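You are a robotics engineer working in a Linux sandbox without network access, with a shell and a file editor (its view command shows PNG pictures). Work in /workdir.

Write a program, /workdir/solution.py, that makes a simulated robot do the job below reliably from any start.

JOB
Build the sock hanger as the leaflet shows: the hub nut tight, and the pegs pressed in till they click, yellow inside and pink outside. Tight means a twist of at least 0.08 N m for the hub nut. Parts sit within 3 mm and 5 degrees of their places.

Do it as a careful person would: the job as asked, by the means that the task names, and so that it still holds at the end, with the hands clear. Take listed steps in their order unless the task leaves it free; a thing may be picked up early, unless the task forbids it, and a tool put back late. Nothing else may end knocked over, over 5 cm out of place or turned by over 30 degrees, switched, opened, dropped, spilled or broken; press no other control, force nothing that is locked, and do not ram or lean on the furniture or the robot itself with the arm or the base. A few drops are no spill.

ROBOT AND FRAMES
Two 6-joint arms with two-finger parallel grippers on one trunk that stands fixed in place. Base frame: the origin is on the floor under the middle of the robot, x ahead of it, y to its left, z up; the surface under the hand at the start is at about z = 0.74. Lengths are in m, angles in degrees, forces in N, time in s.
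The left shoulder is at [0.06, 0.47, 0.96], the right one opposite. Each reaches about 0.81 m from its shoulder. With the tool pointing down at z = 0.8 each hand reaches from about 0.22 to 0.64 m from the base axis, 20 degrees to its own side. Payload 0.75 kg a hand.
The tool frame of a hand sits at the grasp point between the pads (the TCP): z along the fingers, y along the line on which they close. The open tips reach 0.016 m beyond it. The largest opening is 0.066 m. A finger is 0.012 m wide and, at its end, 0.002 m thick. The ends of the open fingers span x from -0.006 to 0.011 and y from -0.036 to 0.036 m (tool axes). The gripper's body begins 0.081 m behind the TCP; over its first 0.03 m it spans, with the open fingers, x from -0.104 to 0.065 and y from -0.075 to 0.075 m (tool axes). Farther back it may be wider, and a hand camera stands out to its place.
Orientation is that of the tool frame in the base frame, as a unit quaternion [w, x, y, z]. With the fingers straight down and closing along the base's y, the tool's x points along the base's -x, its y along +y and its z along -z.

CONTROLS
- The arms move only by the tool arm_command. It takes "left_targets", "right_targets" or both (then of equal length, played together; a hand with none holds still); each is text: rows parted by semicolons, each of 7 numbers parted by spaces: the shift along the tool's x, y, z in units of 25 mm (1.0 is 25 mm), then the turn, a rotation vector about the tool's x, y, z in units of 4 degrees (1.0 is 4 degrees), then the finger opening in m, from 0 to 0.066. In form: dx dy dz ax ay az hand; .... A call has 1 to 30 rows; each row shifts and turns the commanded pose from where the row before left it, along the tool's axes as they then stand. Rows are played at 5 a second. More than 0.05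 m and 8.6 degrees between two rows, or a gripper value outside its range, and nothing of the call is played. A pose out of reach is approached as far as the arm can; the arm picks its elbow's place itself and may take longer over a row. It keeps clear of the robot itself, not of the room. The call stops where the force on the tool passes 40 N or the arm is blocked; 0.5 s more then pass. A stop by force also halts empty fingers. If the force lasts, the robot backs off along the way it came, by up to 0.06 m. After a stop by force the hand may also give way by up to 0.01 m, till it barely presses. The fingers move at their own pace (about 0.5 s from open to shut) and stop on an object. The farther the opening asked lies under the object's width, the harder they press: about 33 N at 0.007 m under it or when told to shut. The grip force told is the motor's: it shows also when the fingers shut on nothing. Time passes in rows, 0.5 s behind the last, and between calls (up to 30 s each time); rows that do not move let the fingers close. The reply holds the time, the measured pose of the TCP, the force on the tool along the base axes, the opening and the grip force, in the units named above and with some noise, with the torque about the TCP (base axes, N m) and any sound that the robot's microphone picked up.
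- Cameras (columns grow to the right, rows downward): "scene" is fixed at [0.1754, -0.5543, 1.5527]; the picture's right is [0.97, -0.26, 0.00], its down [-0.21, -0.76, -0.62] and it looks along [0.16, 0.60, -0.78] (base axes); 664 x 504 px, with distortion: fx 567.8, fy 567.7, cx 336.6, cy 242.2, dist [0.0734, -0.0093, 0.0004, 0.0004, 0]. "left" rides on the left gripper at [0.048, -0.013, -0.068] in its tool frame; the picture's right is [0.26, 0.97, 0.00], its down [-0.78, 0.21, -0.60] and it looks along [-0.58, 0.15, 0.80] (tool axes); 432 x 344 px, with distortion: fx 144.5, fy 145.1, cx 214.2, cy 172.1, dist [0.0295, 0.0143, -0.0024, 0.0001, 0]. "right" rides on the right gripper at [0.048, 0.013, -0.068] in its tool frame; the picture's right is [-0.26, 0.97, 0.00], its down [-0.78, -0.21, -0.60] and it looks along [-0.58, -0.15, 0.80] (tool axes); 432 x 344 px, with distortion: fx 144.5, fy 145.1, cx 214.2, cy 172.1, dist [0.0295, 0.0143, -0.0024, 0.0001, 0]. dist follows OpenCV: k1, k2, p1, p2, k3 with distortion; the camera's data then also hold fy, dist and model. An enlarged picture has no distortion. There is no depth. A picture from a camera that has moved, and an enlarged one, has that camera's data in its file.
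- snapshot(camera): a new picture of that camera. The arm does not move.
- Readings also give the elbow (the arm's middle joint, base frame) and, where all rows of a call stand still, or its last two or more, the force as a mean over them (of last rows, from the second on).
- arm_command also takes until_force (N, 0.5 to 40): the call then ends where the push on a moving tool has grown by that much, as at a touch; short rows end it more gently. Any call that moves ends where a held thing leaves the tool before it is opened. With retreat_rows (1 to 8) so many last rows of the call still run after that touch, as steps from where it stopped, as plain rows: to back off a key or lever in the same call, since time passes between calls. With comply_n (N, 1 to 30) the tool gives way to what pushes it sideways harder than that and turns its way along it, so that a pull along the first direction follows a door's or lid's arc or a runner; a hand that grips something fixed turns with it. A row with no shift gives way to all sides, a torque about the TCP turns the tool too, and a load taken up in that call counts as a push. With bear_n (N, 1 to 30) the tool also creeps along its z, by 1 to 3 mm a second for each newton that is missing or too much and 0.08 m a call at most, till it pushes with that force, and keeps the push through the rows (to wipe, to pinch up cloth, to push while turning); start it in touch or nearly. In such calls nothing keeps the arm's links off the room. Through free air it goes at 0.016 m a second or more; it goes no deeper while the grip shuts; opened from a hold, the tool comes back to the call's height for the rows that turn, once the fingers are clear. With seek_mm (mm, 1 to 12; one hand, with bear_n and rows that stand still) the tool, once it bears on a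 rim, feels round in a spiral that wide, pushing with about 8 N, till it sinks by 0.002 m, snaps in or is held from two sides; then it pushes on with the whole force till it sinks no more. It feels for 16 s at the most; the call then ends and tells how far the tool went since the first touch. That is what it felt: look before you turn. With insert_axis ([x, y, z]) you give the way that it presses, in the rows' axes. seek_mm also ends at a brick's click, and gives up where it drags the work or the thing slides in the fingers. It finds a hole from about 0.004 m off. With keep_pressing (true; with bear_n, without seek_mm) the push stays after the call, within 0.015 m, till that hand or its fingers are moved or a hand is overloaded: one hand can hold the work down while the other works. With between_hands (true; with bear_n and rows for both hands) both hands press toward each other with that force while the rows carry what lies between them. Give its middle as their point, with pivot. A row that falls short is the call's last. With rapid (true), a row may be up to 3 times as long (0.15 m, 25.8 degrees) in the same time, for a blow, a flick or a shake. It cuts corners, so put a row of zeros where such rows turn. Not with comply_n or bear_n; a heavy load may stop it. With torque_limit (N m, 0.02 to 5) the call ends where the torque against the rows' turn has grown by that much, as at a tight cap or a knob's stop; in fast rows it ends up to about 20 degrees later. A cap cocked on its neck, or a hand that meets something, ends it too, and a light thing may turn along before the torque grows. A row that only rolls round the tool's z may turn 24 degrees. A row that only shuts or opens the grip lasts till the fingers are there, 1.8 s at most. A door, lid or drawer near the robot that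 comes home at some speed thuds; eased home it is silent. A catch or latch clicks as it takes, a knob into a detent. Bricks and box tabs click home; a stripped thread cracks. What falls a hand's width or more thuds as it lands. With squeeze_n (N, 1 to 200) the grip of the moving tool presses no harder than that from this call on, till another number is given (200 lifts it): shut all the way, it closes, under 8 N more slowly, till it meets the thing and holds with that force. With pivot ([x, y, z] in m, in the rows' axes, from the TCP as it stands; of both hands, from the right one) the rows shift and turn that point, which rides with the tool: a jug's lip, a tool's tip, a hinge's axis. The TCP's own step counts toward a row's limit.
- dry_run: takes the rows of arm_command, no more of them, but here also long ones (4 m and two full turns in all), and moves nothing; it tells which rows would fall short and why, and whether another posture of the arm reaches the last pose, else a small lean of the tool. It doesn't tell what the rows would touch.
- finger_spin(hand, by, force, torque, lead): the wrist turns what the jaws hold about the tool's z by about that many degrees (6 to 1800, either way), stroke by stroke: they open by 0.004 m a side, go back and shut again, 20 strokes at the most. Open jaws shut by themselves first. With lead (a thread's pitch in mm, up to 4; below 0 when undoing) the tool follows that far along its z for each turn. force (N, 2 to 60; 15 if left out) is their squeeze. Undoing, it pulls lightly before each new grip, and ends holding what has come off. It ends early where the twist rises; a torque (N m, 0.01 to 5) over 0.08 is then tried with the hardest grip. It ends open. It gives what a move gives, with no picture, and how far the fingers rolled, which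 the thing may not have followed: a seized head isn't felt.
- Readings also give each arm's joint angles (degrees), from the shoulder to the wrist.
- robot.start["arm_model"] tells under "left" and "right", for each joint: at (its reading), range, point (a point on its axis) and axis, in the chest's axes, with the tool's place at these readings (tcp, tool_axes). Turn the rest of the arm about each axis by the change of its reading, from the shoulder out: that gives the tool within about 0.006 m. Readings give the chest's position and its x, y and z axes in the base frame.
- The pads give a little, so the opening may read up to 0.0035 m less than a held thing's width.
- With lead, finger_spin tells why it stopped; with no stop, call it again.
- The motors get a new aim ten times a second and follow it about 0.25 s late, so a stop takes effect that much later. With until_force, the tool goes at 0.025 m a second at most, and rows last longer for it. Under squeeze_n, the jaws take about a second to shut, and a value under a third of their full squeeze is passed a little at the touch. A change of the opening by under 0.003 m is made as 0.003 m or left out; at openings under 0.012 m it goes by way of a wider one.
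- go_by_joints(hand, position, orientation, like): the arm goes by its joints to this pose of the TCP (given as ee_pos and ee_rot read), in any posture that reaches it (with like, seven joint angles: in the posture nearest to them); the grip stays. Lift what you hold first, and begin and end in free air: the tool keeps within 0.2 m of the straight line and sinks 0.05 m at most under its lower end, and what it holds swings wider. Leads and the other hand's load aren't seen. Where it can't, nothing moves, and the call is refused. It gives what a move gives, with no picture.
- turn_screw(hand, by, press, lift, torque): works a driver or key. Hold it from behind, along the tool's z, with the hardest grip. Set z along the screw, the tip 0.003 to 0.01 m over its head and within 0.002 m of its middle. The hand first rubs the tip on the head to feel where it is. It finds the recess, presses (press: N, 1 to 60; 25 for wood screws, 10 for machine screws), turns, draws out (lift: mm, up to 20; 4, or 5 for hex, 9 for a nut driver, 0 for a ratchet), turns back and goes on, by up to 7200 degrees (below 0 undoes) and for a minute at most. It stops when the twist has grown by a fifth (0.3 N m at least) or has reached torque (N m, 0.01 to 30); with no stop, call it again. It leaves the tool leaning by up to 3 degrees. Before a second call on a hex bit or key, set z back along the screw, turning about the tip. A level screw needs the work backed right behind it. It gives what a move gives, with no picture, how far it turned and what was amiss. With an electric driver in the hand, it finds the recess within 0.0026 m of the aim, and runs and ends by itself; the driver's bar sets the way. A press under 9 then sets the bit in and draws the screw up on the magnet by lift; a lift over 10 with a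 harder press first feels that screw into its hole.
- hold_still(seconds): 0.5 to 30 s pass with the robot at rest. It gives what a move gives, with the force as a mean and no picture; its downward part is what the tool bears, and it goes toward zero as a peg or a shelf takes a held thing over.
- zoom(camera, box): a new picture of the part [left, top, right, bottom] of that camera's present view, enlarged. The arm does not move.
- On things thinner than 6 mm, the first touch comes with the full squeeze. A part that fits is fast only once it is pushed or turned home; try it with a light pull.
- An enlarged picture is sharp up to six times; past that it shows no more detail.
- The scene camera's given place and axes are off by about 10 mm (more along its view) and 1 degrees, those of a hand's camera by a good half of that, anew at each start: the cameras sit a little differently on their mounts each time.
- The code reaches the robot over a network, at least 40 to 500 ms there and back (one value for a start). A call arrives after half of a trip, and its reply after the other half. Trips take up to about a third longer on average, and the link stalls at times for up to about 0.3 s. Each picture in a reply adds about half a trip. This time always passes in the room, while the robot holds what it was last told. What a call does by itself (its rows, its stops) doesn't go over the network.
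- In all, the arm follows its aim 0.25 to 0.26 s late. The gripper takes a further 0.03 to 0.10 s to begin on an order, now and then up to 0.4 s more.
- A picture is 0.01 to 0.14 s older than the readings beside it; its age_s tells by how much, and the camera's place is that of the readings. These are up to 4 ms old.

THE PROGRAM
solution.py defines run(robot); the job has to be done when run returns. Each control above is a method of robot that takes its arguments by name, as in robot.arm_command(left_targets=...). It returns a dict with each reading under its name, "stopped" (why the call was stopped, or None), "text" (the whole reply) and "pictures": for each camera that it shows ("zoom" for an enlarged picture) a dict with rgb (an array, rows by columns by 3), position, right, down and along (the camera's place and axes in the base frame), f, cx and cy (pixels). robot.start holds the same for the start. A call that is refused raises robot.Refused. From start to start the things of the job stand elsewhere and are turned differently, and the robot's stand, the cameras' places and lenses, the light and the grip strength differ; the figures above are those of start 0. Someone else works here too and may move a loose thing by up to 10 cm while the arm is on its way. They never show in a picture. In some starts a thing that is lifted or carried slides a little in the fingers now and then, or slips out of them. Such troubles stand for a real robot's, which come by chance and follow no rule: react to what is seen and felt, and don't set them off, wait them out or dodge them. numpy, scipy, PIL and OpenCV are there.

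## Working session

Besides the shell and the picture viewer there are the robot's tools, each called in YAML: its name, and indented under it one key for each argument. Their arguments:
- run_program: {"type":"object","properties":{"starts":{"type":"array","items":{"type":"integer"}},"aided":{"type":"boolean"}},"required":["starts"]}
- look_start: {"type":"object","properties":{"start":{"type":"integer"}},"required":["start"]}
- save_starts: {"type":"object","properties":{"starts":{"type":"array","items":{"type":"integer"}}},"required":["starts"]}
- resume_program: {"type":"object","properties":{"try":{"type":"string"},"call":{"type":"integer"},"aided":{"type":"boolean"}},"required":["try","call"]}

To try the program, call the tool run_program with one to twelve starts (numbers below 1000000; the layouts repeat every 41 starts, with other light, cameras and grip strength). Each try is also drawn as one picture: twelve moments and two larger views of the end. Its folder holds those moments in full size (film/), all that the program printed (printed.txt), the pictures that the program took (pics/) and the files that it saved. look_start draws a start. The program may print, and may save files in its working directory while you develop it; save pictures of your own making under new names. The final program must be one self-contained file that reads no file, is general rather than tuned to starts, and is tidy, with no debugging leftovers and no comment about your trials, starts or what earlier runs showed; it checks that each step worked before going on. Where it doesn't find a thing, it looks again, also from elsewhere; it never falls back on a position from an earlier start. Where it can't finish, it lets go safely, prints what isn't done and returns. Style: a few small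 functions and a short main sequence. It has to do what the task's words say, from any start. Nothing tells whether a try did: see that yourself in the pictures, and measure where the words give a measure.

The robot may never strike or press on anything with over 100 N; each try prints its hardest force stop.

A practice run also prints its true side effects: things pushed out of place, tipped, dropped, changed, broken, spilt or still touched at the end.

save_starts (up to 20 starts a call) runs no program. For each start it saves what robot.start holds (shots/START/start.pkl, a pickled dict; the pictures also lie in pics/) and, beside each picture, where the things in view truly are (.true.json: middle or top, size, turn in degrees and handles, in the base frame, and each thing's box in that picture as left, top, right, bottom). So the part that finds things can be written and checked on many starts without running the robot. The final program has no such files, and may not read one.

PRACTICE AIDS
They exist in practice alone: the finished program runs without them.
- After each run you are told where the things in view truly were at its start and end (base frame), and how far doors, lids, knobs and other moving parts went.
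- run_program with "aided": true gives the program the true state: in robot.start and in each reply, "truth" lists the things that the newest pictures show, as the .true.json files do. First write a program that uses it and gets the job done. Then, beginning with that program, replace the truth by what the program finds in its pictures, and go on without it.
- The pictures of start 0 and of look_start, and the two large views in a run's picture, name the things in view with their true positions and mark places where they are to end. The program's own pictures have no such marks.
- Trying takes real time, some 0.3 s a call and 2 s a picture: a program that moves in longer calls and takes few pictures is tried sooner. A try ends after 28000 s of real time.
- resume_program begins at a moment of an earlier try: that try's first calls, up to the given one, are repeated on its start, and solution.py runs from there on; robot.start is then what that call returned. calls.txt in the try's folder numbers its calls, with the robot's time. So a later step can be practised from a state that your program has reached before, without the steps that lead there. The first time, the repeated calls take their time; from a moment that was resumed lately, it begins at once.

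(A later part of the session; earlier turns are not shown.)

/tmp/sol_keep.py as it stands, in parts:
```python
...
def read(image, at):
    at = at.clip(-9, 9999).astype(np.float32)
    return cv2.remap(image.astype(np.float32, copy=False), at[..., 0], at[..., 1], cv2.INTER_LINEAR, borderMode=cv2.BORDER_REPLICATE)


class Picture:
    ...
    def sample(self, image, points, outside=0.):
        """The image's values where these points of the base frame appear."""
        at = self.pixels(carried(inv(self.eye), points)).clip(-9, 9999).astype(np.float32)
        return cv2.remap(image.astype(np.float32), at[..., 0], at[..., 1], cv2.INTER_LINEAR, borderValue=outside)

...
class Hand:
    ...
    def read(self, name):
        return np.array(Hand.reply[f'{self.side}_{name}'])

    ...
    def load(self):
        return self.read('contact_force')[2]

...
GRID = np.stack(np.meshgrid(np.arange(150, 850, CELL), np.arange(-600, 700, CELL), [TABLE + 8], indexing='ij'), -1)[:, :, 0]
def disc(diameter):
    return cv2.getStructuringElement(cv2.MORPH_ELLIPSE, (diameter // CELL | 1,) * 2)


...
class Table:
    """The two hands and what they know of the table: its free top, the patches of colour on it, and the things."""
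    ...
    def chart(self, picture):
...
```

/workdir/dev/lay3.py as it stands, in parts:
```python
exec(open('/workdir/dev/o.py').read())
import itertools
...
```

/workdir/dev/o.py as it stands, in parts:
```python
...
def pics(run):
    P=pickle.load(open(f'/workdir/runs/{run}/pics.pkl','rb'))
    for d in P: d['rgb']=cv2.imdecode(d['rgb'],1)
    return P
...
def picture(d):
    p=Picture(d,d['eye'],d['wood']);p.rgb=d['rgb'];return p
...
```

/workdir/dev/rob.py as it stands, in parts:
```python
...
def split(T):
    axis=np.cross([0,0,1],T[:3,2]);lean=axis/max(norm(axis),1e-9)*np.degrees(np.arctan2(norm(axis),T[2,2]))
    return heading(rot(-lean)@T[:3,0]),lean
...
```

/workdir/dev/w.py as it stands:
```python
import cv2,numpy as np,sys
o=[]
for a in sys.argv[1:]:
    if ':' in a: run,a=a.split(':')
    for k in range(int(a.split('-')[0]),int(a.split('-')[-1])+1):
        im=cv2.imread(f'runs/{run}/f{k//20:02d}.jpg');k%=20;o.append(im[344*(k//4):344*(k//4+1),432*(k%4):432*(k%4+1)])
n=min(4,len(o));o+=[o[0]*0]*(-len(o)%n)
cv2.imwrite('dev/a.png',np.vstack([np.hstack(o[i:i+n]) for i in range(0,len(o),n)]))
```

View /workdir/dev/a.png

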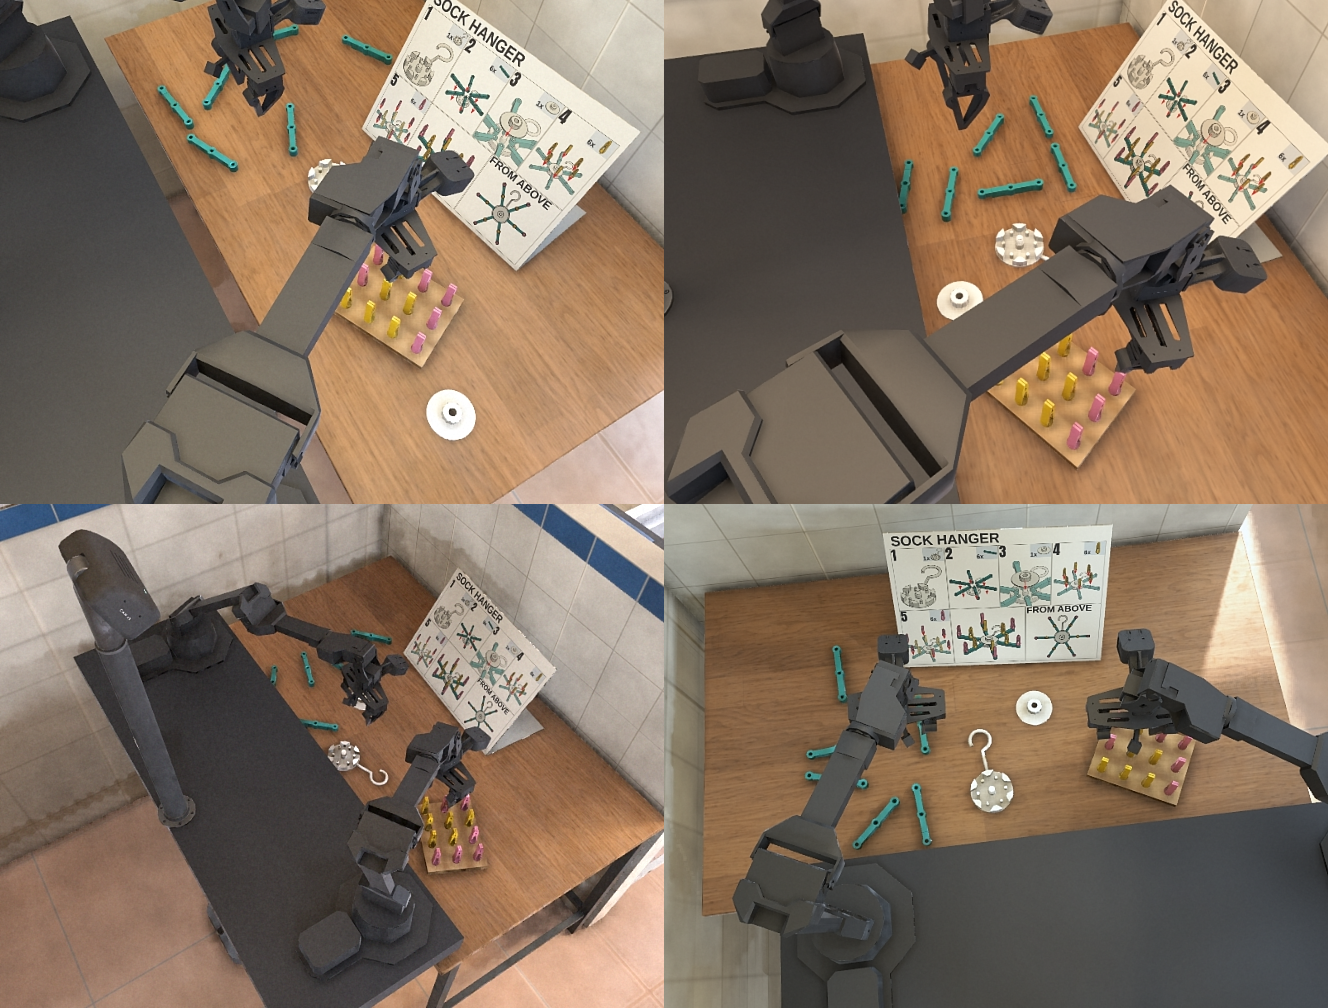

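```bash
cd /workdir; cat > dev/l1.py <<'E'
exec(open('/workdir/dev/o.py').read())
out=[]
for s in (18,0,30,34,24,33,26,27,10,6,19,29):
    P=pickle.load(open(f'/workdir/runs/041_start{s}/pics.pkl','rb'))
    S=[d for d in P if d['at'][2,3]>1005][:12][-6:]
    wood=np.zeros(GRID.shape[:2],bool); top=wood.copy(); white=wood.copy()
    t=Table.__new__(Table); t.patches=[]
    for d in S:
        d['rgb']=cv2.imdecode(d['rgb'],1); p=picture(d)
        w=p.sample(~np.any(list(p.masks.values()),0),GRID)>.5
        wood|=cv2.morphologyEx(w.astype(np.uint8),cv2.MORPH_OPEN,disc(15))>0; white|=p.sample(p.masks['white'],GRID)>.5; top|=t.chart(p)
    pickle.dump((wood,white,top),open(f'/tmp/ch{s}.pkl','wb'))
    im=np.dstack([(white&~wood)*255,top*120+wood*60,top*120+wood*60]).astype(np.uint8)
    a=cv2.resize(im[::-1,::-1],(520,280),interpolation=0); cv2.putText(a,str(s),(5,25),0,1,(0,255,0),2); out.append(a)
cv2.imwrite('dev/a.png',np.vstack([np.hstack(out[i:i+3]) for i in range(0,12,3)]))
E
python dev/l1.py
```

```text
(no output)
```

View /workdir/dev/a.png

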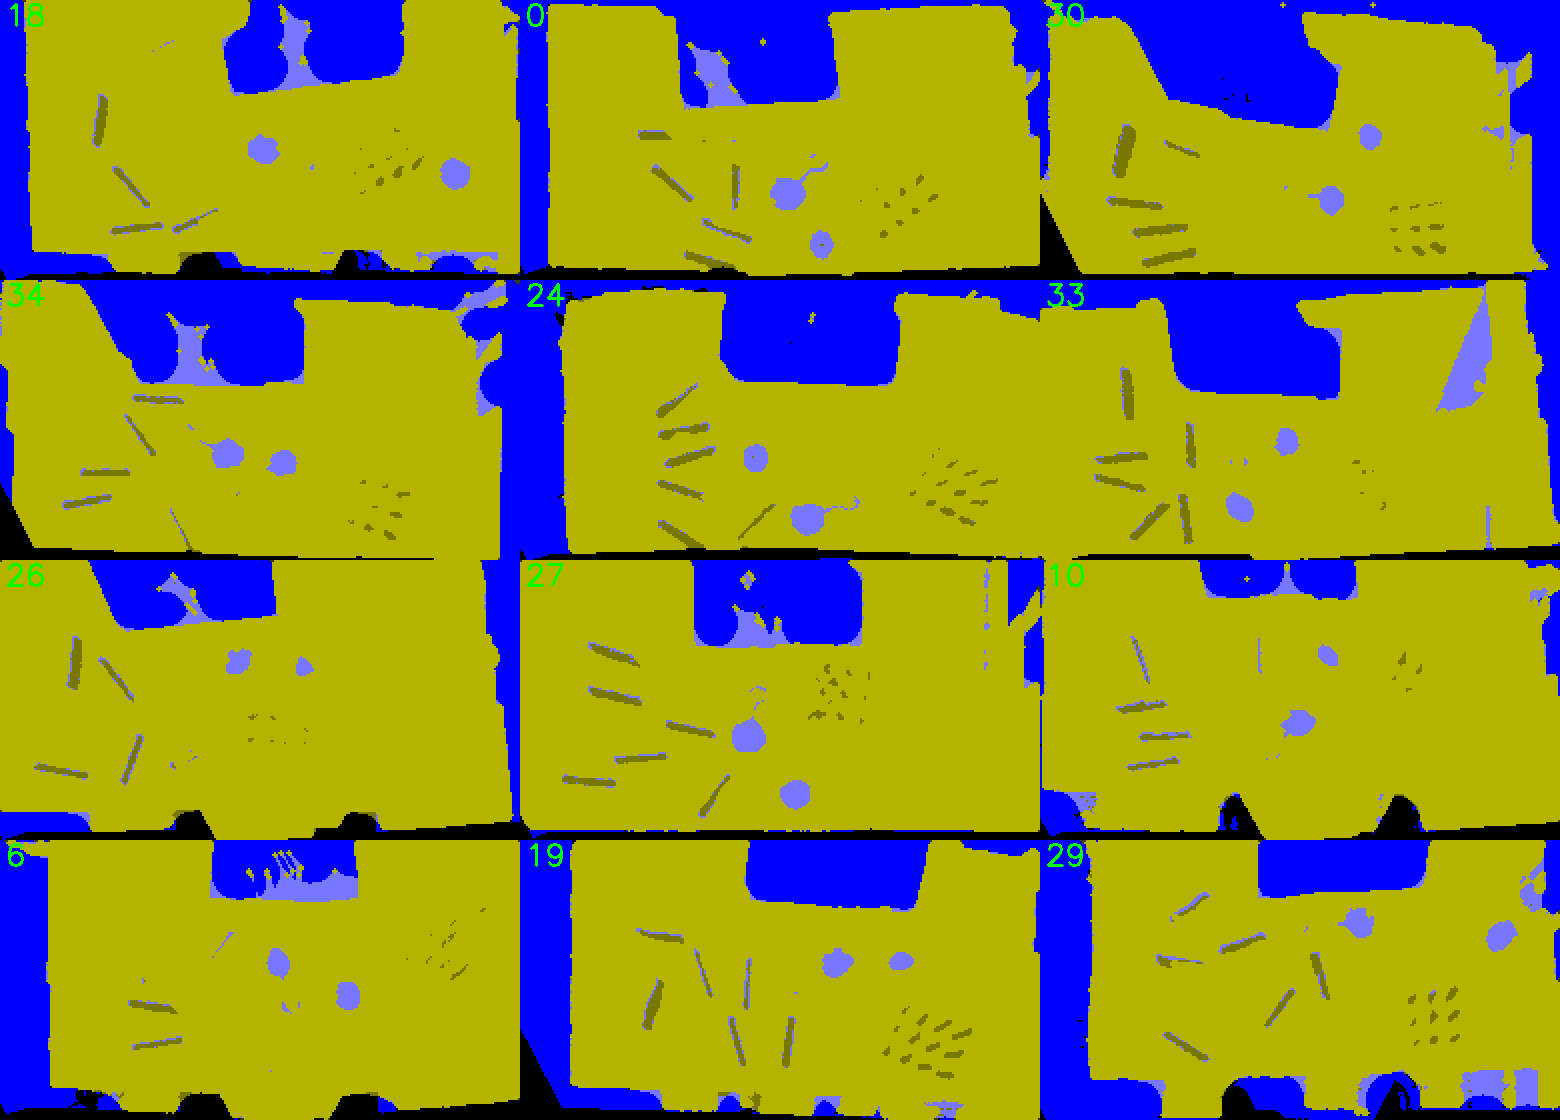

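```bash
cd /workdir; python - <<'E'
import json,numpy as np,cv2
def ray(s,uv):
    d=json.load(open(f'shots/{s}/pics/000_scene.json'))
    K=np.array([[d['f'],0,d['cx']],[0,d.get('fy',d['f']),d['cy']],[0,0,1]]); p=cv2.undistortPoints(np.array([uv],float).reshape(-1,1,2),K,np.array(d['dist']))[:,0]
    return np.array(d['position'])*1000,[np.array(d['right'])*a+np.array(d['down'])*b+np.array(d['along']) for a,b in p]
for s,uv in ((33,[(229,163),(437,155),(219,29),(447,21)]),(24,[(404,158),(487,248),(457,65),(555,167)])):
    c,r=ray(s,uv); B=[c+v*(740-c[2])/v[2] for v in r[:2]]; w=np.linalg.norm(B[0]-B[1])
    for z in range(760,1100):
        T=[c+v*(z-c[2])/v[2] for v in r[2:]]
        if np.linalg.norm(T[0]-T[1])<w: break
    print(s,np.round(B),w,np.round(T))
E
sed -n 252,312p runs/041_start10/log.txt | cut -c1-150; sed -n 411,440p runs/041_start10/log.txt | cut -c1-150
```

```text
33 [[564. 359. 740.]
 [532. -83. 740.]] 443.2671118749091 [[ 763.  336.  926.]
 [ 730. -106.  926.]]
24 [[ 598.  195.  740.]
 [ 598. -191.  740.]] 385.8099925584957 [[ 678.  128. 1099.]
 [ 652. -261. 1099.]]
 inspect hub f405 t2065 [425.  45.] True q0.81 left [427.8  41.6 737.9] -50 [ -5.9   4.9 -12.  -13.4  -4.4 -13.4]
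 inspect hub f408 t2081 [427.8  41.6] True q0.83 right [420.1  46.7 737.8] -44 [ -5.9   4.5 -12.2 -13.8  -4.7 -13.9]
  hover f410 t2096 right peg board q0.62 lean 21 stretch 576 off [0.5 0.1 0.5]
  take f410 t2104 right peg board [ 583.5 -159.6  759.6] q0.62 gap 10.8 lean 21 [ 0.9 -0.1  0.7]
  compare f414 t2118 [-6.2 13.8 76.7] q0.71 0.78 F2 [ 0.4 -0.5 -0.2]
  compare f417 t2123 [-3.3 -1.5 22. ] q0.72 0.88 F2 [ 0.4 -0.2 -0.3]
  compare f420 t2128 [0.4 0.3 8.8] q0.75 0.87 F7 [0.  0.1 0.6]
  compare f423 t2131 [0.5 0.3 6.3] q0.79 0.87 F12 [ 0.1 -0.2  0.7]
   >> 2134.7 ['heard: snap']
 inspect hub f426 t2159 [411.3  40.6] True q0.82 right [419.7  46.8 737.4] -46 [ -4.8   5.6 -10.8 -12.2  -3.2 -12.3]
  leave f426 t2159 q0.82 part 0.69 pink True [ 0.  -0.  -0.  -0.   0.1  0.1]
== set_peg call 1396 t2159
   plan None calls 0 cpu 0.0 [ 627.2 -183.9] (20, 20)
   plan None calls 0 cpu 0.0 [ 627.2 -183.9] (999, 0)
   plan None calls 0 cpu 0.0 [ 627.2 -183.9] (20, 20)
  swivel_peg f426 t2159 0.0
   plan None calls 0 cpu 0.0 [ 627.2 -183.9] (20, 20)
   plan None calls 0 cpu 0.0 [ 627.2 -183.9] (999, 40)
 inspect hub f429 t2175 [419.7  46.8] True q0.81 left [427.9  40.9 738.2] -51 [ -4.6   6.1 -10.5 -11.8  -2.7 -12. ]
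  hover f431 t2193 left hub q0.81 lean 0 stretch 564 off [0.8 0.1 0.7]
  take f431 t2199 left hub [425.6  40.3 754.1] q0.81 gap 29.9 lean 0 [ 0.2 -0.7 -0.3]
  put f431 t2215 [425.  45. 753.] -133 height 14
 inspect hub f434 t2228 [425.  45.] True q0.82 left [428.3  40.1 738.2] 30 [ -3.6   6.5  -8.8 -12.6  -1.4 -12. ]
   plan None calls 0 cpu 0.0 [ 627.2 -183.9] (20, 20)
   plan None calls 7 cpu 0.0 [ 627.2 -183.9] (999, 80)
  hover f436 t2251 left hub q0.70 lean 8 stretch 542 off [-1.9 -0.4  2.4]
  take f436 t2257 left hub [426.9  39.1 754.1] q0.70 gap 29.7 lean 8 [ 0.1 -1.6 -2.6]
  put f436 t2268 [425.   45.  753.8] -93 height 14
 inspect hub f439 t2278 [425.  45.] True q0.82 left [431.8  39.6 738.3] 71 [ -3.7   5.1  -7.4 -12.8   0.5 -12.4]
   plan None calls 0 cpu 0.0 [ 627.2 -183.9] (20, 20)
   plan None calls 7 cpu 0.0 [ 627.2 -183.9] (999, 999)
  hover f441 t2301 left hub q0.72 lean 8 stretch 544 off [-0.9 -0.4  2. ]
  take f441 t2306 left hub [430.5  37.9 754.5] q0.72 gap 29.9 lean 8 [-0.4 -0.7 -1.8]
  put f441 t2316 [425.   45.  753.9] -133 height 14
no pink peg and hole are within reach; trying again
== set_peg call 1493 t2316
 inspect hub f444 t2326 [425.  45.] True q0.82 left [431.3  41.9 738.2] 30 [ -2.8   6.   -6.2 -12.    1.3 -13.9]
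 inspect peg board f446 t2336 [ 550.1 -220. ] True q0.89 right [ 544.3 -218.1  738.3] -29 
   plan None calls 0 cpu 0.0 [ 621.3 -181.6] (20, 20)
   plan None calls 0 cpu 0.0 [ 621.3 -181.6] (999, 0)
   plan None calls 0 cpu 0.0 [ 621.3 -181.6] (20, 20)
  swivel_peg f446 t2336 0.0
   plan None calls 0 cpu 0.0 [ 621.3 -181.6] (20, 20)
   plan None calls 6 cpu 0.0 [ 621.3 -181.6] (999, 40)
  hover f448 t2358 left hub q0.66 lean 8 stretch 542 off [-0.2  0.2  0.6]
  take f448 t2364 left hub [428.9  39.8 754.5] q0.66 gap 29.7 lean 8 [-0.1 -0.1 -0.4]
  put f448 t2372 [425.   45.  753.8] -93 height 14
 inspect hub f451 t2383 [425.  45.] True q0.81 left [430.9  42.2 738.8] 70 [ -3.2   4.4  -6.3 -11.6   2.4 -12.7]
   plan None calls 0 cpu 0.0 [ 621.3 -181.6] (20, 20)
   plan None calls 7 cpu 0.0 [ 621.3 -181.6] (999, 80)
  hover f453 t2405 left hub q0.73 lean 8 stretch 542 off [-0.7 -0.3 -0.3]
  take f453 t2412 left hub [427.5  40.3 754.7] q0.73 gap 29.9 lean 8 [-0.3 -0.7  0.5]
  put f453 t2421 [425.   45.  754.4] -133 height 14
 inspect hub f456 t2431 [425.  45.] True q0.82 left [432.7  41.5 738.3] 31 [ -1.9   4.   -6.7 -11.9   3.3 -12.3]
   plan None calls 0 cpu 0.0 [ 621.3 -181.6] (20, 20)
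   plan None calls 7 cpu 0.0 [ 621.3 -181.6] (999, 999)
  hover f458 t2455 left hub q0.67 lean 8 stretch 545 off [-1.5 -0.2  1.3]
  take f458 t2462 left hub [430.9  38.8 754.5] q0.67 gap 29.7 lean 8 [-0.1 -1.3 -1.3]
  put f458 t2472 [425.   45.  753.9] -93 height 14
no pink peg and hole are within reach; trying again
== set_peg call 1603 t2472
no pink peg and hole are within reach; trying again
== set_peg call 2032 t3089
 inspect hub f529 t3102 [425.  45.] True q0.81 left [430.1  44.  738.3] 120 [ -6.3  11.7  -5.3 -12.5   9.  -12.8]
 inspect peg board f531 t3112 [ 545.2 -217.8] True q0.92 right [ 545.  -217.9  739. ] -29 
   plan None calls 0 cpu 0.0 [ 621.8 -181.2] (20, 20)
   plan None calls 0 cpu 0.0 [ 621.8 -181.2] (999, 0)
   plan None calls 0 cpu 0.0 [ 621.8 -181.2] (20, 20)
  swivel_peg f531 t3112 0.0
   plan None calls 0 cpu 0.0 [ 621.8 -181.2] (20, 20)
 inspect hub f534 t3124 [430.1  44. ] True q0.83 right [422.3  50.8 737.6] 125 [ -6.5  11.4  -5.3 -12.7   9.  -12.7]
  hover f536 t3139 right peg board q0.73 lean 35 stretch 581 off [-1.3 -1.7 -1.6]
  take f536 t3146 right peg board [ 626.1 -186.8  762.6] q0.73 gap 11.0 lean 35 [ 0.7 -1.4  1.7]
  compare f540 t3160 [-9.8 12.6 70.5] q0.75 0.84 F2 [ 0.2 -1.2  0.7]
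  compare f543 t3165 [ 0.7  1.9 23.4] q0.70 0.83 F3 [ 1.4 -1.4 -0.5]
  compare f545 t3169 [-1.9  0.2  9.4] q0.85 0.88 F9 [ 0.1 -1.4  0.7]
  compare f548 t3174 [0.1 0.2 4.1] q0.60 0.90 F14 [ 0.4 -2.6  1. ]
   >> 3178.5 ['heard: snap']
 inspect hub f551 t3202 [412.8  46.1] True q0.85 right [422.9  50.8 737.9] 122 [-2.9 14.6 -1.8 -7.7 12.5 -8.4]
  leave f551 t3202 q0.85 part 0.88 pink True [ 0.  -0.  -0.   0.   0.1 -0.1]
== align_arms call 2097 t3202
 inspect hub f554 t3218 [422.9  50.8] True q0.83 left [430.3  45.1 738.4] 118 [-4.  13.8 -2.2 -8.3 12.2 -9. ]
  hover f556 t3236 left hub q0.77 lean 0 stretch 567 off [ 0.6 -0.6  0.2]
  take f556 t3243 left hub [428.5  42.8 754.9] q0.77 gap 29.9 lean 0 [-1.  -0.   0.3]
  put f556 t3255 [465.  360.  753.5] 127 height 14
 inspect hub f559 t3265 [465. 360.] True q0.82 left [468.  360.3 739.1] -68 [-4.8 13.6 -3.7 -6.4 10.4 -8.3]
  hover f561 t3280 left hub q0.78 lean 0 stretch 324 off [-0.6  0.8  1.4] [108.6 -17.2  33.3] [-5.3 13.  -2.2 -6.5 10.4 -9.4]
 inspect hub f564 t3299 [463.1 354.8] True q0.82 left [467.3 359.8 738.7] -68 [-4.9  4.7 -3.7 -6.7 10.3 -8.4]
  nudge f564 t3299 1 -9.0 [-4.9  4.7 -3.7 -6.7 10.3 -8.4]
  hover f566 t3317 left hub q0.87 lean 0 stretch 553 off [0.6 0.  0.7] [108.6 -17.2  33.3] [-4.2  4.7 -2.5 -5.2 11.4 -7.5]
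 inspect hub f569 t3338 [467.6 359.9] True q0.80 left [467.8 360.3 739.1] -67 [-5.1  4.7 -3.9 -6.7  1.7 -8.6]
```

```bash
cd /workdir; cat > dev/l2.py <<'E'
exec(open('/workdir/dev/o.py').read())
P=pickle.load(open(f'/workdir/runs/041_start18/pics.pkl','rb'))
S=[d for d in P if d['at'][2,3]>1005][:12][-6:]
o=[cv2.resize(cv2.imdecode(S[k]['rgb'],1)[:,:,::-1],None,fx=1,fy=1) for k in (2,5)]
print([a.shape for a in o]); cv2.imwrite('dev/b.png',np.hstack(o)); pickle.dump([S[2],S[5]],open('/tmp/two.pkl','wb'))
E
python dev/l2.py; python dev/w.py 041_start18:352-359
```

```text
[(343, 432, 3), (343, 432, 3)]
```

View /workdir/dev/b.png

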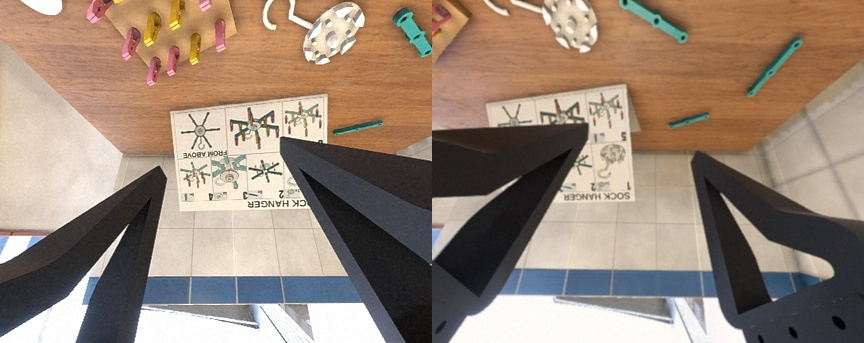

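View /workdir/dev/a.png

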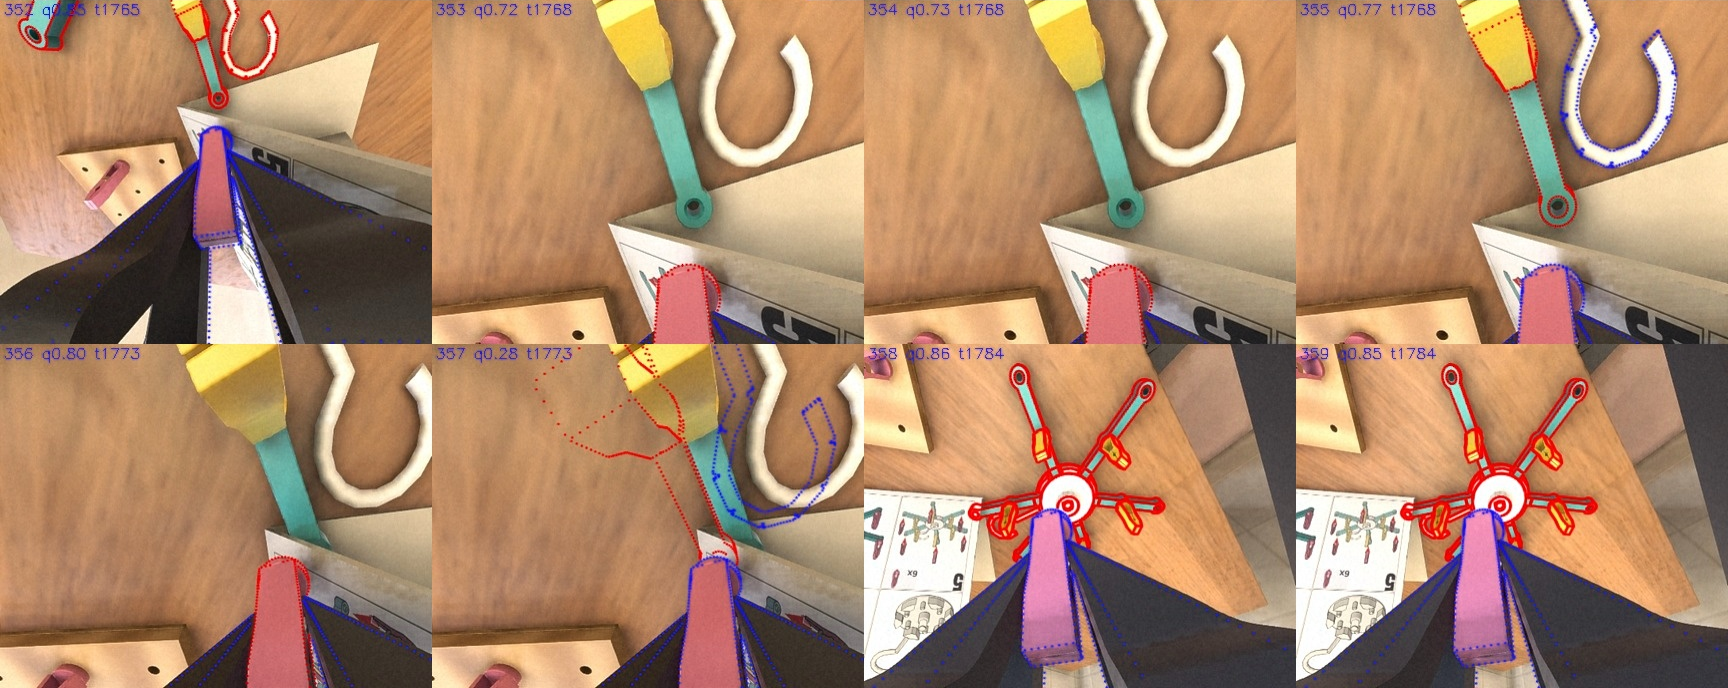

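```bash
cd /workdir; python - <<'E'
import pickle,numpy as np
A,B=pickle.load(open('/tmp/two.pkl','rb'))
def ray(d,u,v): return d['eye'][:3,3], d['eye'][:3,:3]@[(u-d['cx'])/d['f'],(v-d['cy'])/d['f'],1]
def on(d,u,v): c,r=ray(d,u,v); return c+r*(740-c[2])/r[2]
for d,b0,b1,t in ((A,(170,96),(325,81),(180,210)),(B,(196,84),(54,103),(203,200))):
    p,q=on(d,*b0),on(d,*b1); n=(q-p)/np.linalg.norm(q-p); c,r=ray(d,*t); T=c+r*((p-c)@n)/(r@n)
    print(p.round(),q.round(),T.round(),np.degrees(np.arctan2(np.linalg.norm((T-p)[:2]),T[2]-740)))
# intersect top-left of A with scene? 
E
```

```text
[ 616. -289.  740.] [579.  93. 740.] [ 767. -275. 1011.] 29.15402030754014
[586. 129. 740.] [ 648. -281.  740.] [ 703.  147. 1004.] 24.233218089555717
```

View /workdir/runs/041_start18/film.png

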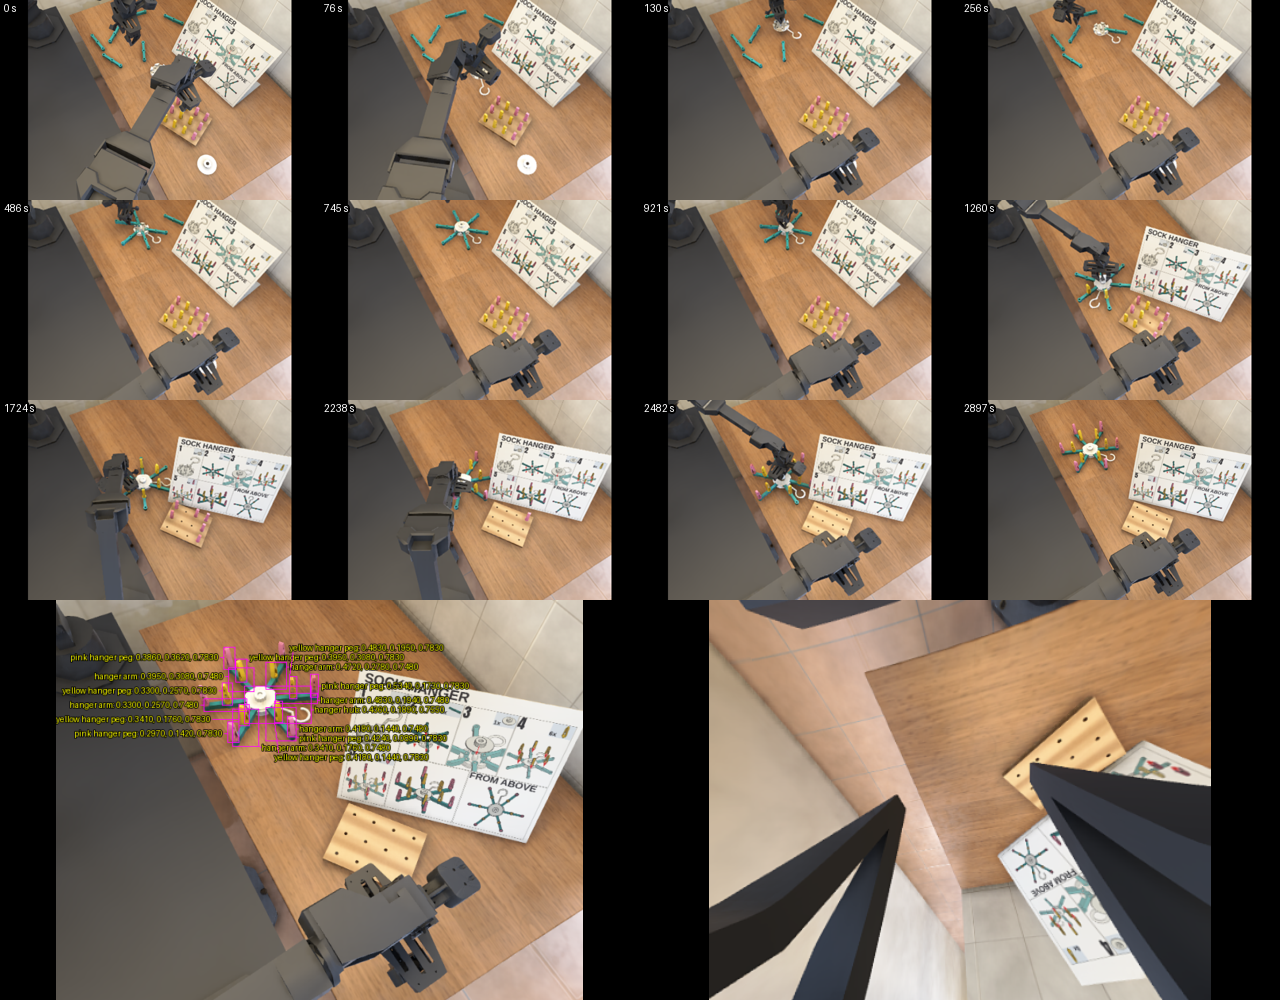

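```bash
cd /workdir; ls runs/041_start18/film; grep -n ">>" runs/041_start18/log.txt | grep -v snap | cut -c1-220; cat runs/041_start18/printed.txt | tail -5; sed -n 1,30p runs/041_start18/log.txt | cut -c1-150
```

```text
00_0s.png
01_76s.png
02_130s.png
03_256s.png
04_486s.png
05_745s.png
06_921s.png
07_1260s.png
08_1724s.png
09_2238s.png
10_2482s.png
11_2897s.png
116:   >> 1003.9 ['stopped in row 17 (left hand): the torque grew by the amount asked; the commanded pose is now the measured one']
the hanger is not where it was; trying again
the hanger is not where it was; trying again
no hole for the pink peg is within reach; trying again
cpu 499 frames 574 pictures 407

 inspect hub f5 t42 [460.  15.] True q0.78 left [469.2  41.3 740.5] -105 
 inspect peg board f11 t66 [ 495. -295.] True q0.89 right [ 442.3 -248.   740.3] 24 
 inspect nut f13 t97 [ 415. -445.] True q0.80 right [ 416.5 -440.8  741.3] 1 
tilts [array([ 1.7,  1.6, -0. ]), array([ 0. , -1.9,  0. ])]
== seat_arm call 70 t97
  hover f16 t121 left hub q0.81 lean 8 stretch 564 off [0.5 0.2 0.5]
  take f16 t127 left hub [470.4  40.6 741. ] q0.81 gap 10.2 lean 8 [-0.3  0.2 -0. ]
  put f16 t140 [520.  335.  740.5] -70 height 48
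 inspect hub f19 t145 [520. 335.] True q0.80 left [521.9 333.6 741. ] -70 
 inspect arm f21 t159 [471.8 211.8] True q0.92 left [463.5 187.2 740. ] -114 
  hover f23 t173 left arm q0.86 lean 0 stretch 491 off [-0.3  2.1 -1.7]
  take f23 t179 left arm [484.8 237.4 740.2] q0.86 gap 10.9 lean 0 [-0.3  1.4  1.7]
  compare f27 t185 [ 1.6 -3.3 64.9] q0.79 0.81 F1 [-0.1  2.6 -0.4]
  compare f30 t189 [ 0.8  4.4 25.4] q0.75 0.78 F2 [-0.4  2.   0.4]
  compare f33 t193 [-0.3 -0.4  6.1] q0.75 0.82 F2 [-0.5  3.   0.9]
  compare f36 t196 [ 0.1 -0.3  0.4] q0.76 0.77 F4 [-0.5  3.4  1. ]
 inspect hub f39 t209 [522.6 332.7] True q0.84 left [522.5 332.2 741.6] -71 [0.]
  leave f39 t209 q0.84 part 0.88 teal False [0. 0. 0. 0. 0. 0.]
== seat_arm call 163 t209
 inspect arm f41 t225 [543.3 445.7] True q0.76 left [548.9 445.9 740.2] -7 
the arm is not where it was; trying again
== seat_arm call 183 t229
 inspect hub f45 t235 [522.5 332.2] True q0.83 left [522.7 332.6 741.2] -70 [0.]
 inspect arm f47 t250 [393.4 378.3] True q0.94 left [382.5 367.1 740.3] -139 
  hover f49 t264 left arm q0.86 lean 0 stretch 363 off [-0.6 -0.7 -0.3]
  take f49 t270 left arm [423.2 404.9 740.1] q0.86 gap 10.9 lean 0 [-1.1  0.1  0.8]
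  compare f53 t275 [-2.   4.4 60.8] q0.67 0.78 F0 [-1.2  0.6 -0.2]
  compare f56 t280 [ 1.6  5.1 28.4] q0.79 0.87 F2 [-1.2  0.7  0.3]
  compare f58 t284 [ 0.1 -0.3  7.4] q0.83 0.84 F2 [-1.5  2.   0.9]
  compare f61 t287 [ 0.2 -0.   2. ] q0.80 0.79 F7 [-1.5  2.1  0.6]
```

```bash
cd /workdir; sed -n 112,150p runs/041_start18/log.txt | cut -c1-150; python dev/w.py 041_start18:205-224
```

```text
  hover f199 t960 left hub q0.80 lean 0 stretch 519 off [-1.3  0.2 -0.4]
  screw f199 t965 True 300 roll -150 z 763.9 8.0
 inspect hub f202 t982 [555.8 318. ] True q0.79 left [561.3 315.6 741.1] -78 [ -0.5 -14.4  14.2  -5.8  13.7  13.5]
  hover f204 t998 left hub q0.80 lean 0 stretch 525 off [ 0.4 -0.6  0.4]
   >> 1003.9 ['stopped in row 17 (left hand): the torque grew by the amount asked; the commanded pose is now the measured one']
  screw f204 t1004 False 300 roll -103 z 764.0 -13.0
 inspect hub f207 t1019 [560.3 316.3] True q0.80 left [565.9 313.3 740. ] -118 [4.4 4.9 5.2 5.3 5.4 5. ]
  choose_site f207 t1019 right [370.  25. 748.]
== set_peg call 728 t1019
 inspect peg board f209 t1028 [ 442.3 -248. ] True q0.86 right [ 442.3 -247.8  740.5] 24 
   plan None calls 0 cpu 0.1 [ 406.3 -289.3] (20, 20)
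   plan None calls 0 cpu 0.1 [ 406.3 -289.3] (999, 0)
  hover f211 t1050 left hub q0.75 lean 0 stretch 528 off [-1.9 -0.3  0.5]
  take f211 t1057 left hub [564.8 314.2 756.5] q0.75 gap 29.2 lean 0 [-0.2 -1.6 -0.1]
  put f211 t1069 [370.   25.  755.6] -128 height 14
 inspect hub f214 t1077 [370.  25.] True q0.83 left [368.6  21.8 739.8] -139 [ 3.4  1.9  6.5  2.3  4.  13.1]
 inspect hub f217 t1090 [368.6  21.8] True q0.84 right [378.5  16.  739.2] -141 [ 4.   2.1  6.5  2.9  4.5 14.7]
  hover f219 t1105 right peg board q0.89 lean 0 stretch 452 off [ 0.   0.2 -1. ]
  take f219 t1112 right peg board [ 451.1 -266.7  757.4] q0.89 gap 10.9 lean 0 [ 0.3 -0.1  1.5]
  compare f223 t1121 [-13.   -2.1  64.5] q0.71 0.84 F2 [ 0.1  0.9 -0.1]
  compare f225 t1126 [ 2.4 -1.1 23.8] q0.86 0.81 F2 [-0.2  1.5  0.1]
  compare f227 t1131 [-0.9  0.1  7.5] q0.89 0.81 F5 [-0.4  1.8  0.5]
  compare f229 t1134 [-0.8  0.1  4.8] q0.90 0.83 F10 [-0.4  1.8  0.5]
   >> 1137.9 ['heard: snap']
 inspect hub f232 t1157 [376.5  14.8] True q0.81 right [377.1  14.  740. ] -138 [ 1.   0.2  4.1 -2.4  0.1 12.6]
  leave f232 t1157 q0.81 part 0.90 yellow True [-0.   0.   0.   0.  -0.1  0.1]
== set_peg call 817 t1157
  hover f234 t1172 right peg board q0.89 lean 0 stretch 405 off [-0.6  0.7 -2.1]
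  take f234 t1180 right peg board [ 405.9 -289.   757.7] q0.89 gap 10.9 lean 0 [-0.7  0.7  2.2]
  compare f238 t1188 [-4.2  5.6 66. ] q0.66 0.81 F1 [-0.5  1.2 -1.1]
  compare f240 t1193 [-1.9 -3.6 21.7] q0.85 0.84 F2 [-0.2  0.3 -0.8]
  compare f243 t1197 [-0.9 -0.2  8.4] q0.85 0.83 F5 [-1.1  2.5 -0. ]
  compare f245 t1201 [-0.6  0.1  6. ] q0.85 0.84 F8 [-1.1  2.4  0.2]
   >> 1205.6 ['heard: snap']
 inspect hub f248 t1227 [376.3  14.8] True q0.83 right [377.   12.  739.5] -139 [ 2.9  0.4  6.8 -2.1  1.5 14.9]
  leave f248 t1227 q0.83 part 0.94 yellow True [ 0.  -0.  -0.   0.1  0.   0.1]
== set_peg call 868 t1227
   plan None calls 0 cpu 0.0 [ 386.8 -247.1] (20, 20)
   plan None calls 0 cpu 0.1 [ 386.8 -247.1] (999, 0)
```

View /workdir/dev/a.png

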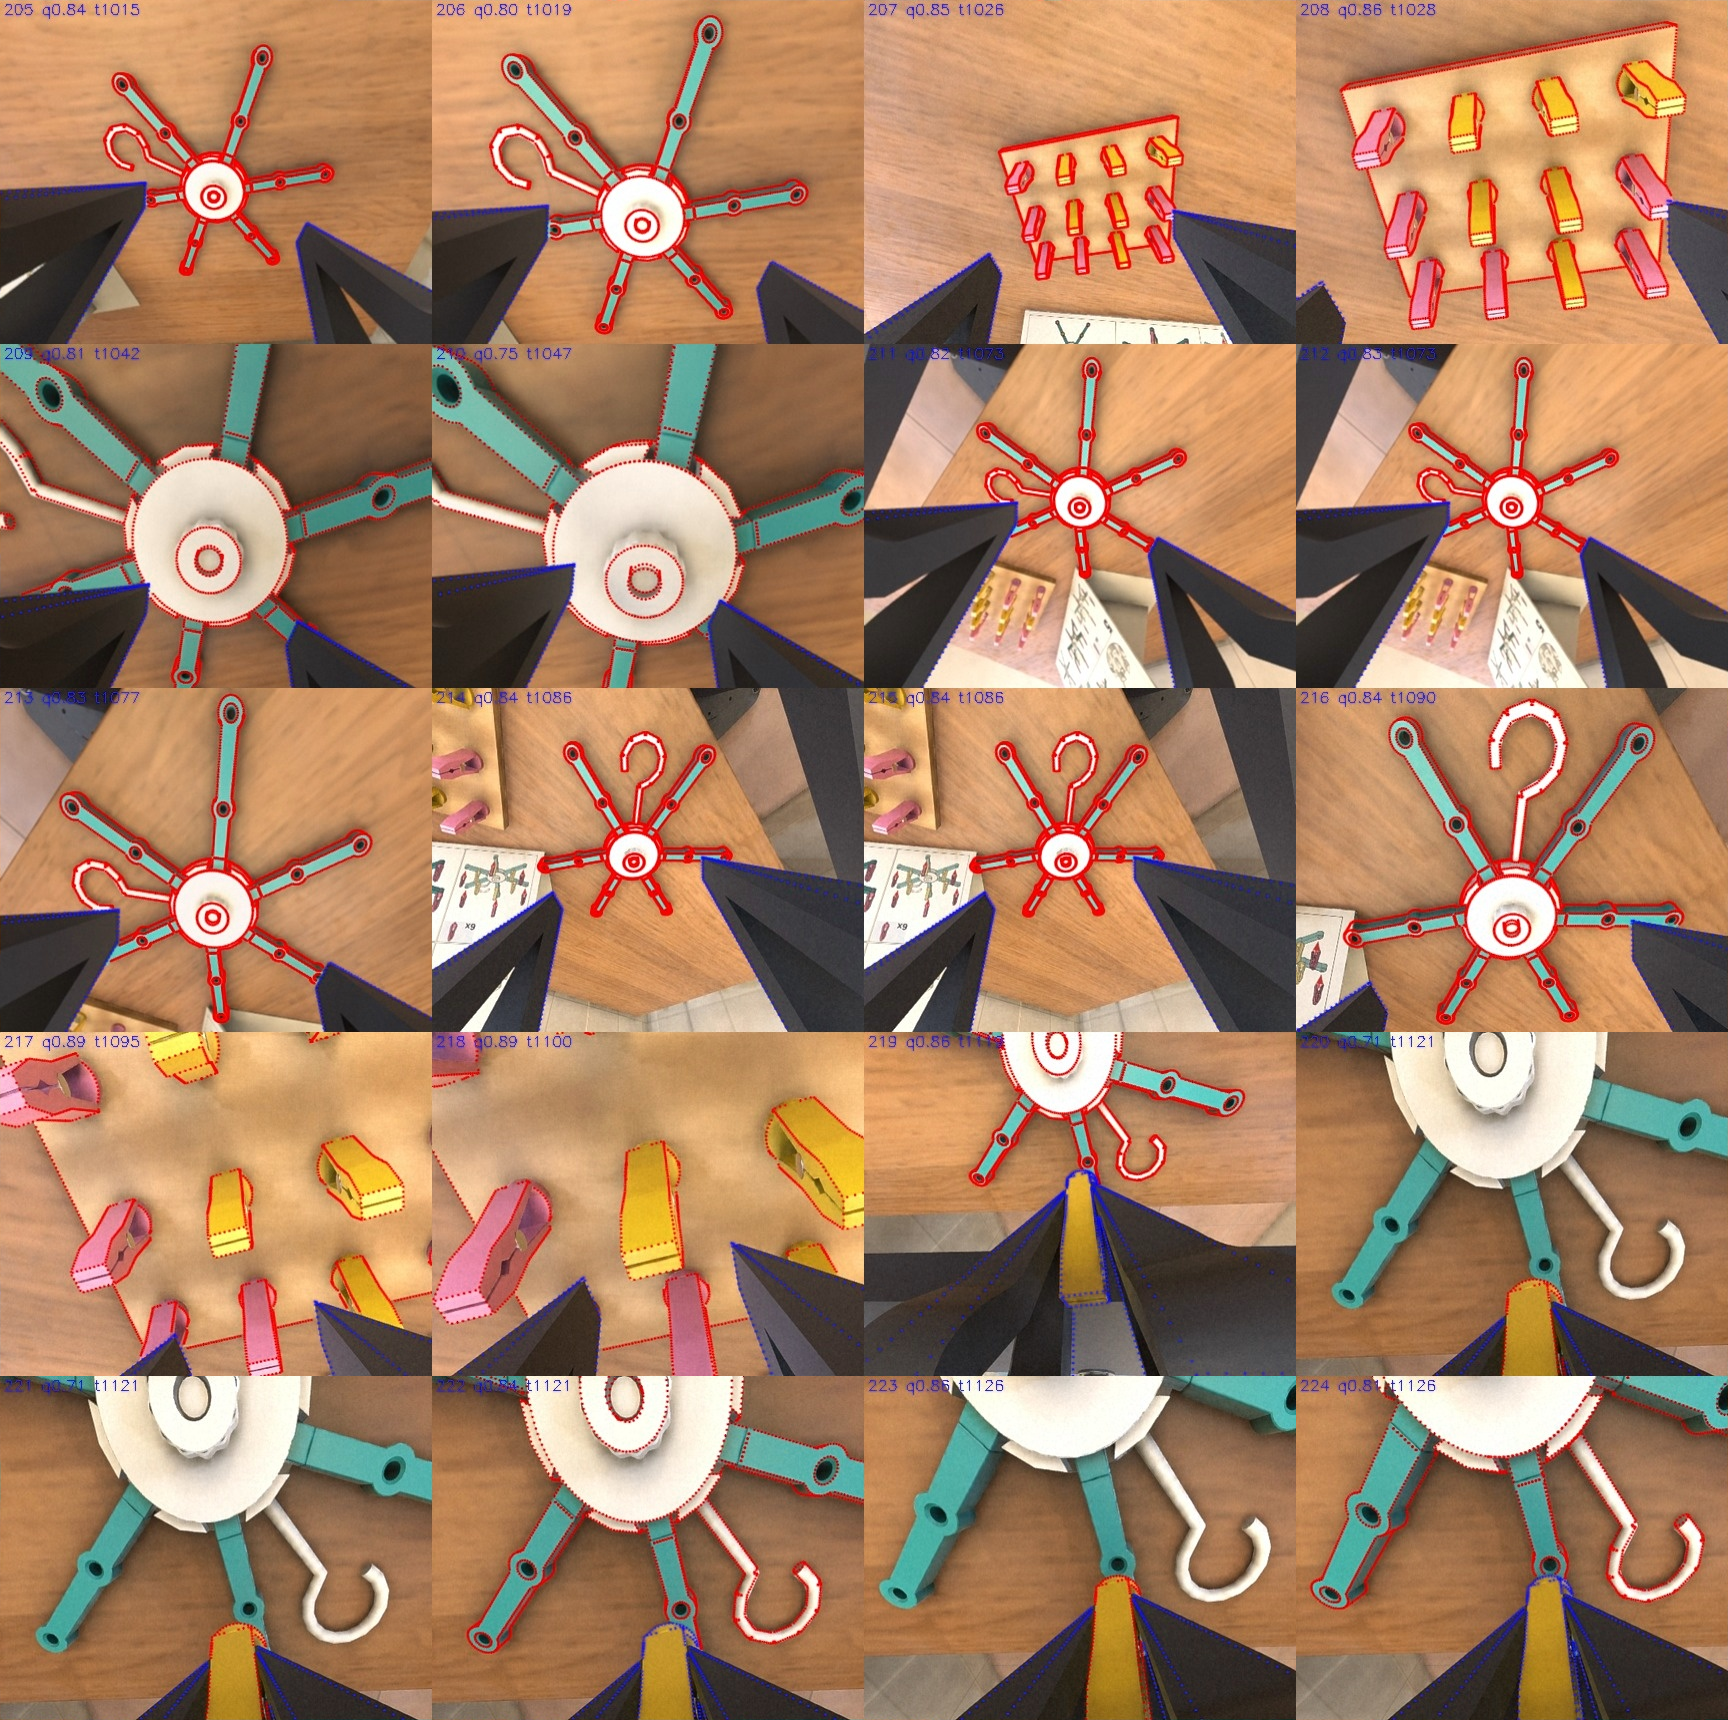

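```bash
cd /workdir; cat > dev/fl.py <<'E'
import cv2,numpy as np,glob,sys
o=[]
for d in sorted(glob.glob(f'/workdir/runs/{sys.argv[1]}*')):
    F=sorted(glob.glob(d+'/film/*.png')); a,b=cv2.imread(F[0]),cv2.imread(F[-1])
    im=np.dstack([cv2.cvtColor(a,cv2.COLOR_BGR2GRAY),cv2.cvtColor(b,cv2.COLOR_BGR2GRAY),cv2.cvtColor(b,cv2.COLOR_BGR2GRAY)]) if len(sys.argv)<3 else b
    im=cv2.resize(im,(480,364),interpolation=cv2.INTER_AREA); cv2.putText(im,d.split('start')[-1],(5,25),0,1,(0,255,0),2); o.append(im)
o+=[o[0]*0]*(-len(o)%4)
cv2.imwrite('/workdir/dev/a.png',np.vstack([np.hstack(o[i:i+4]) for i in range(0,len(o),4)]))
E
python dev/fl.py 041
```

```text
(no output)
```

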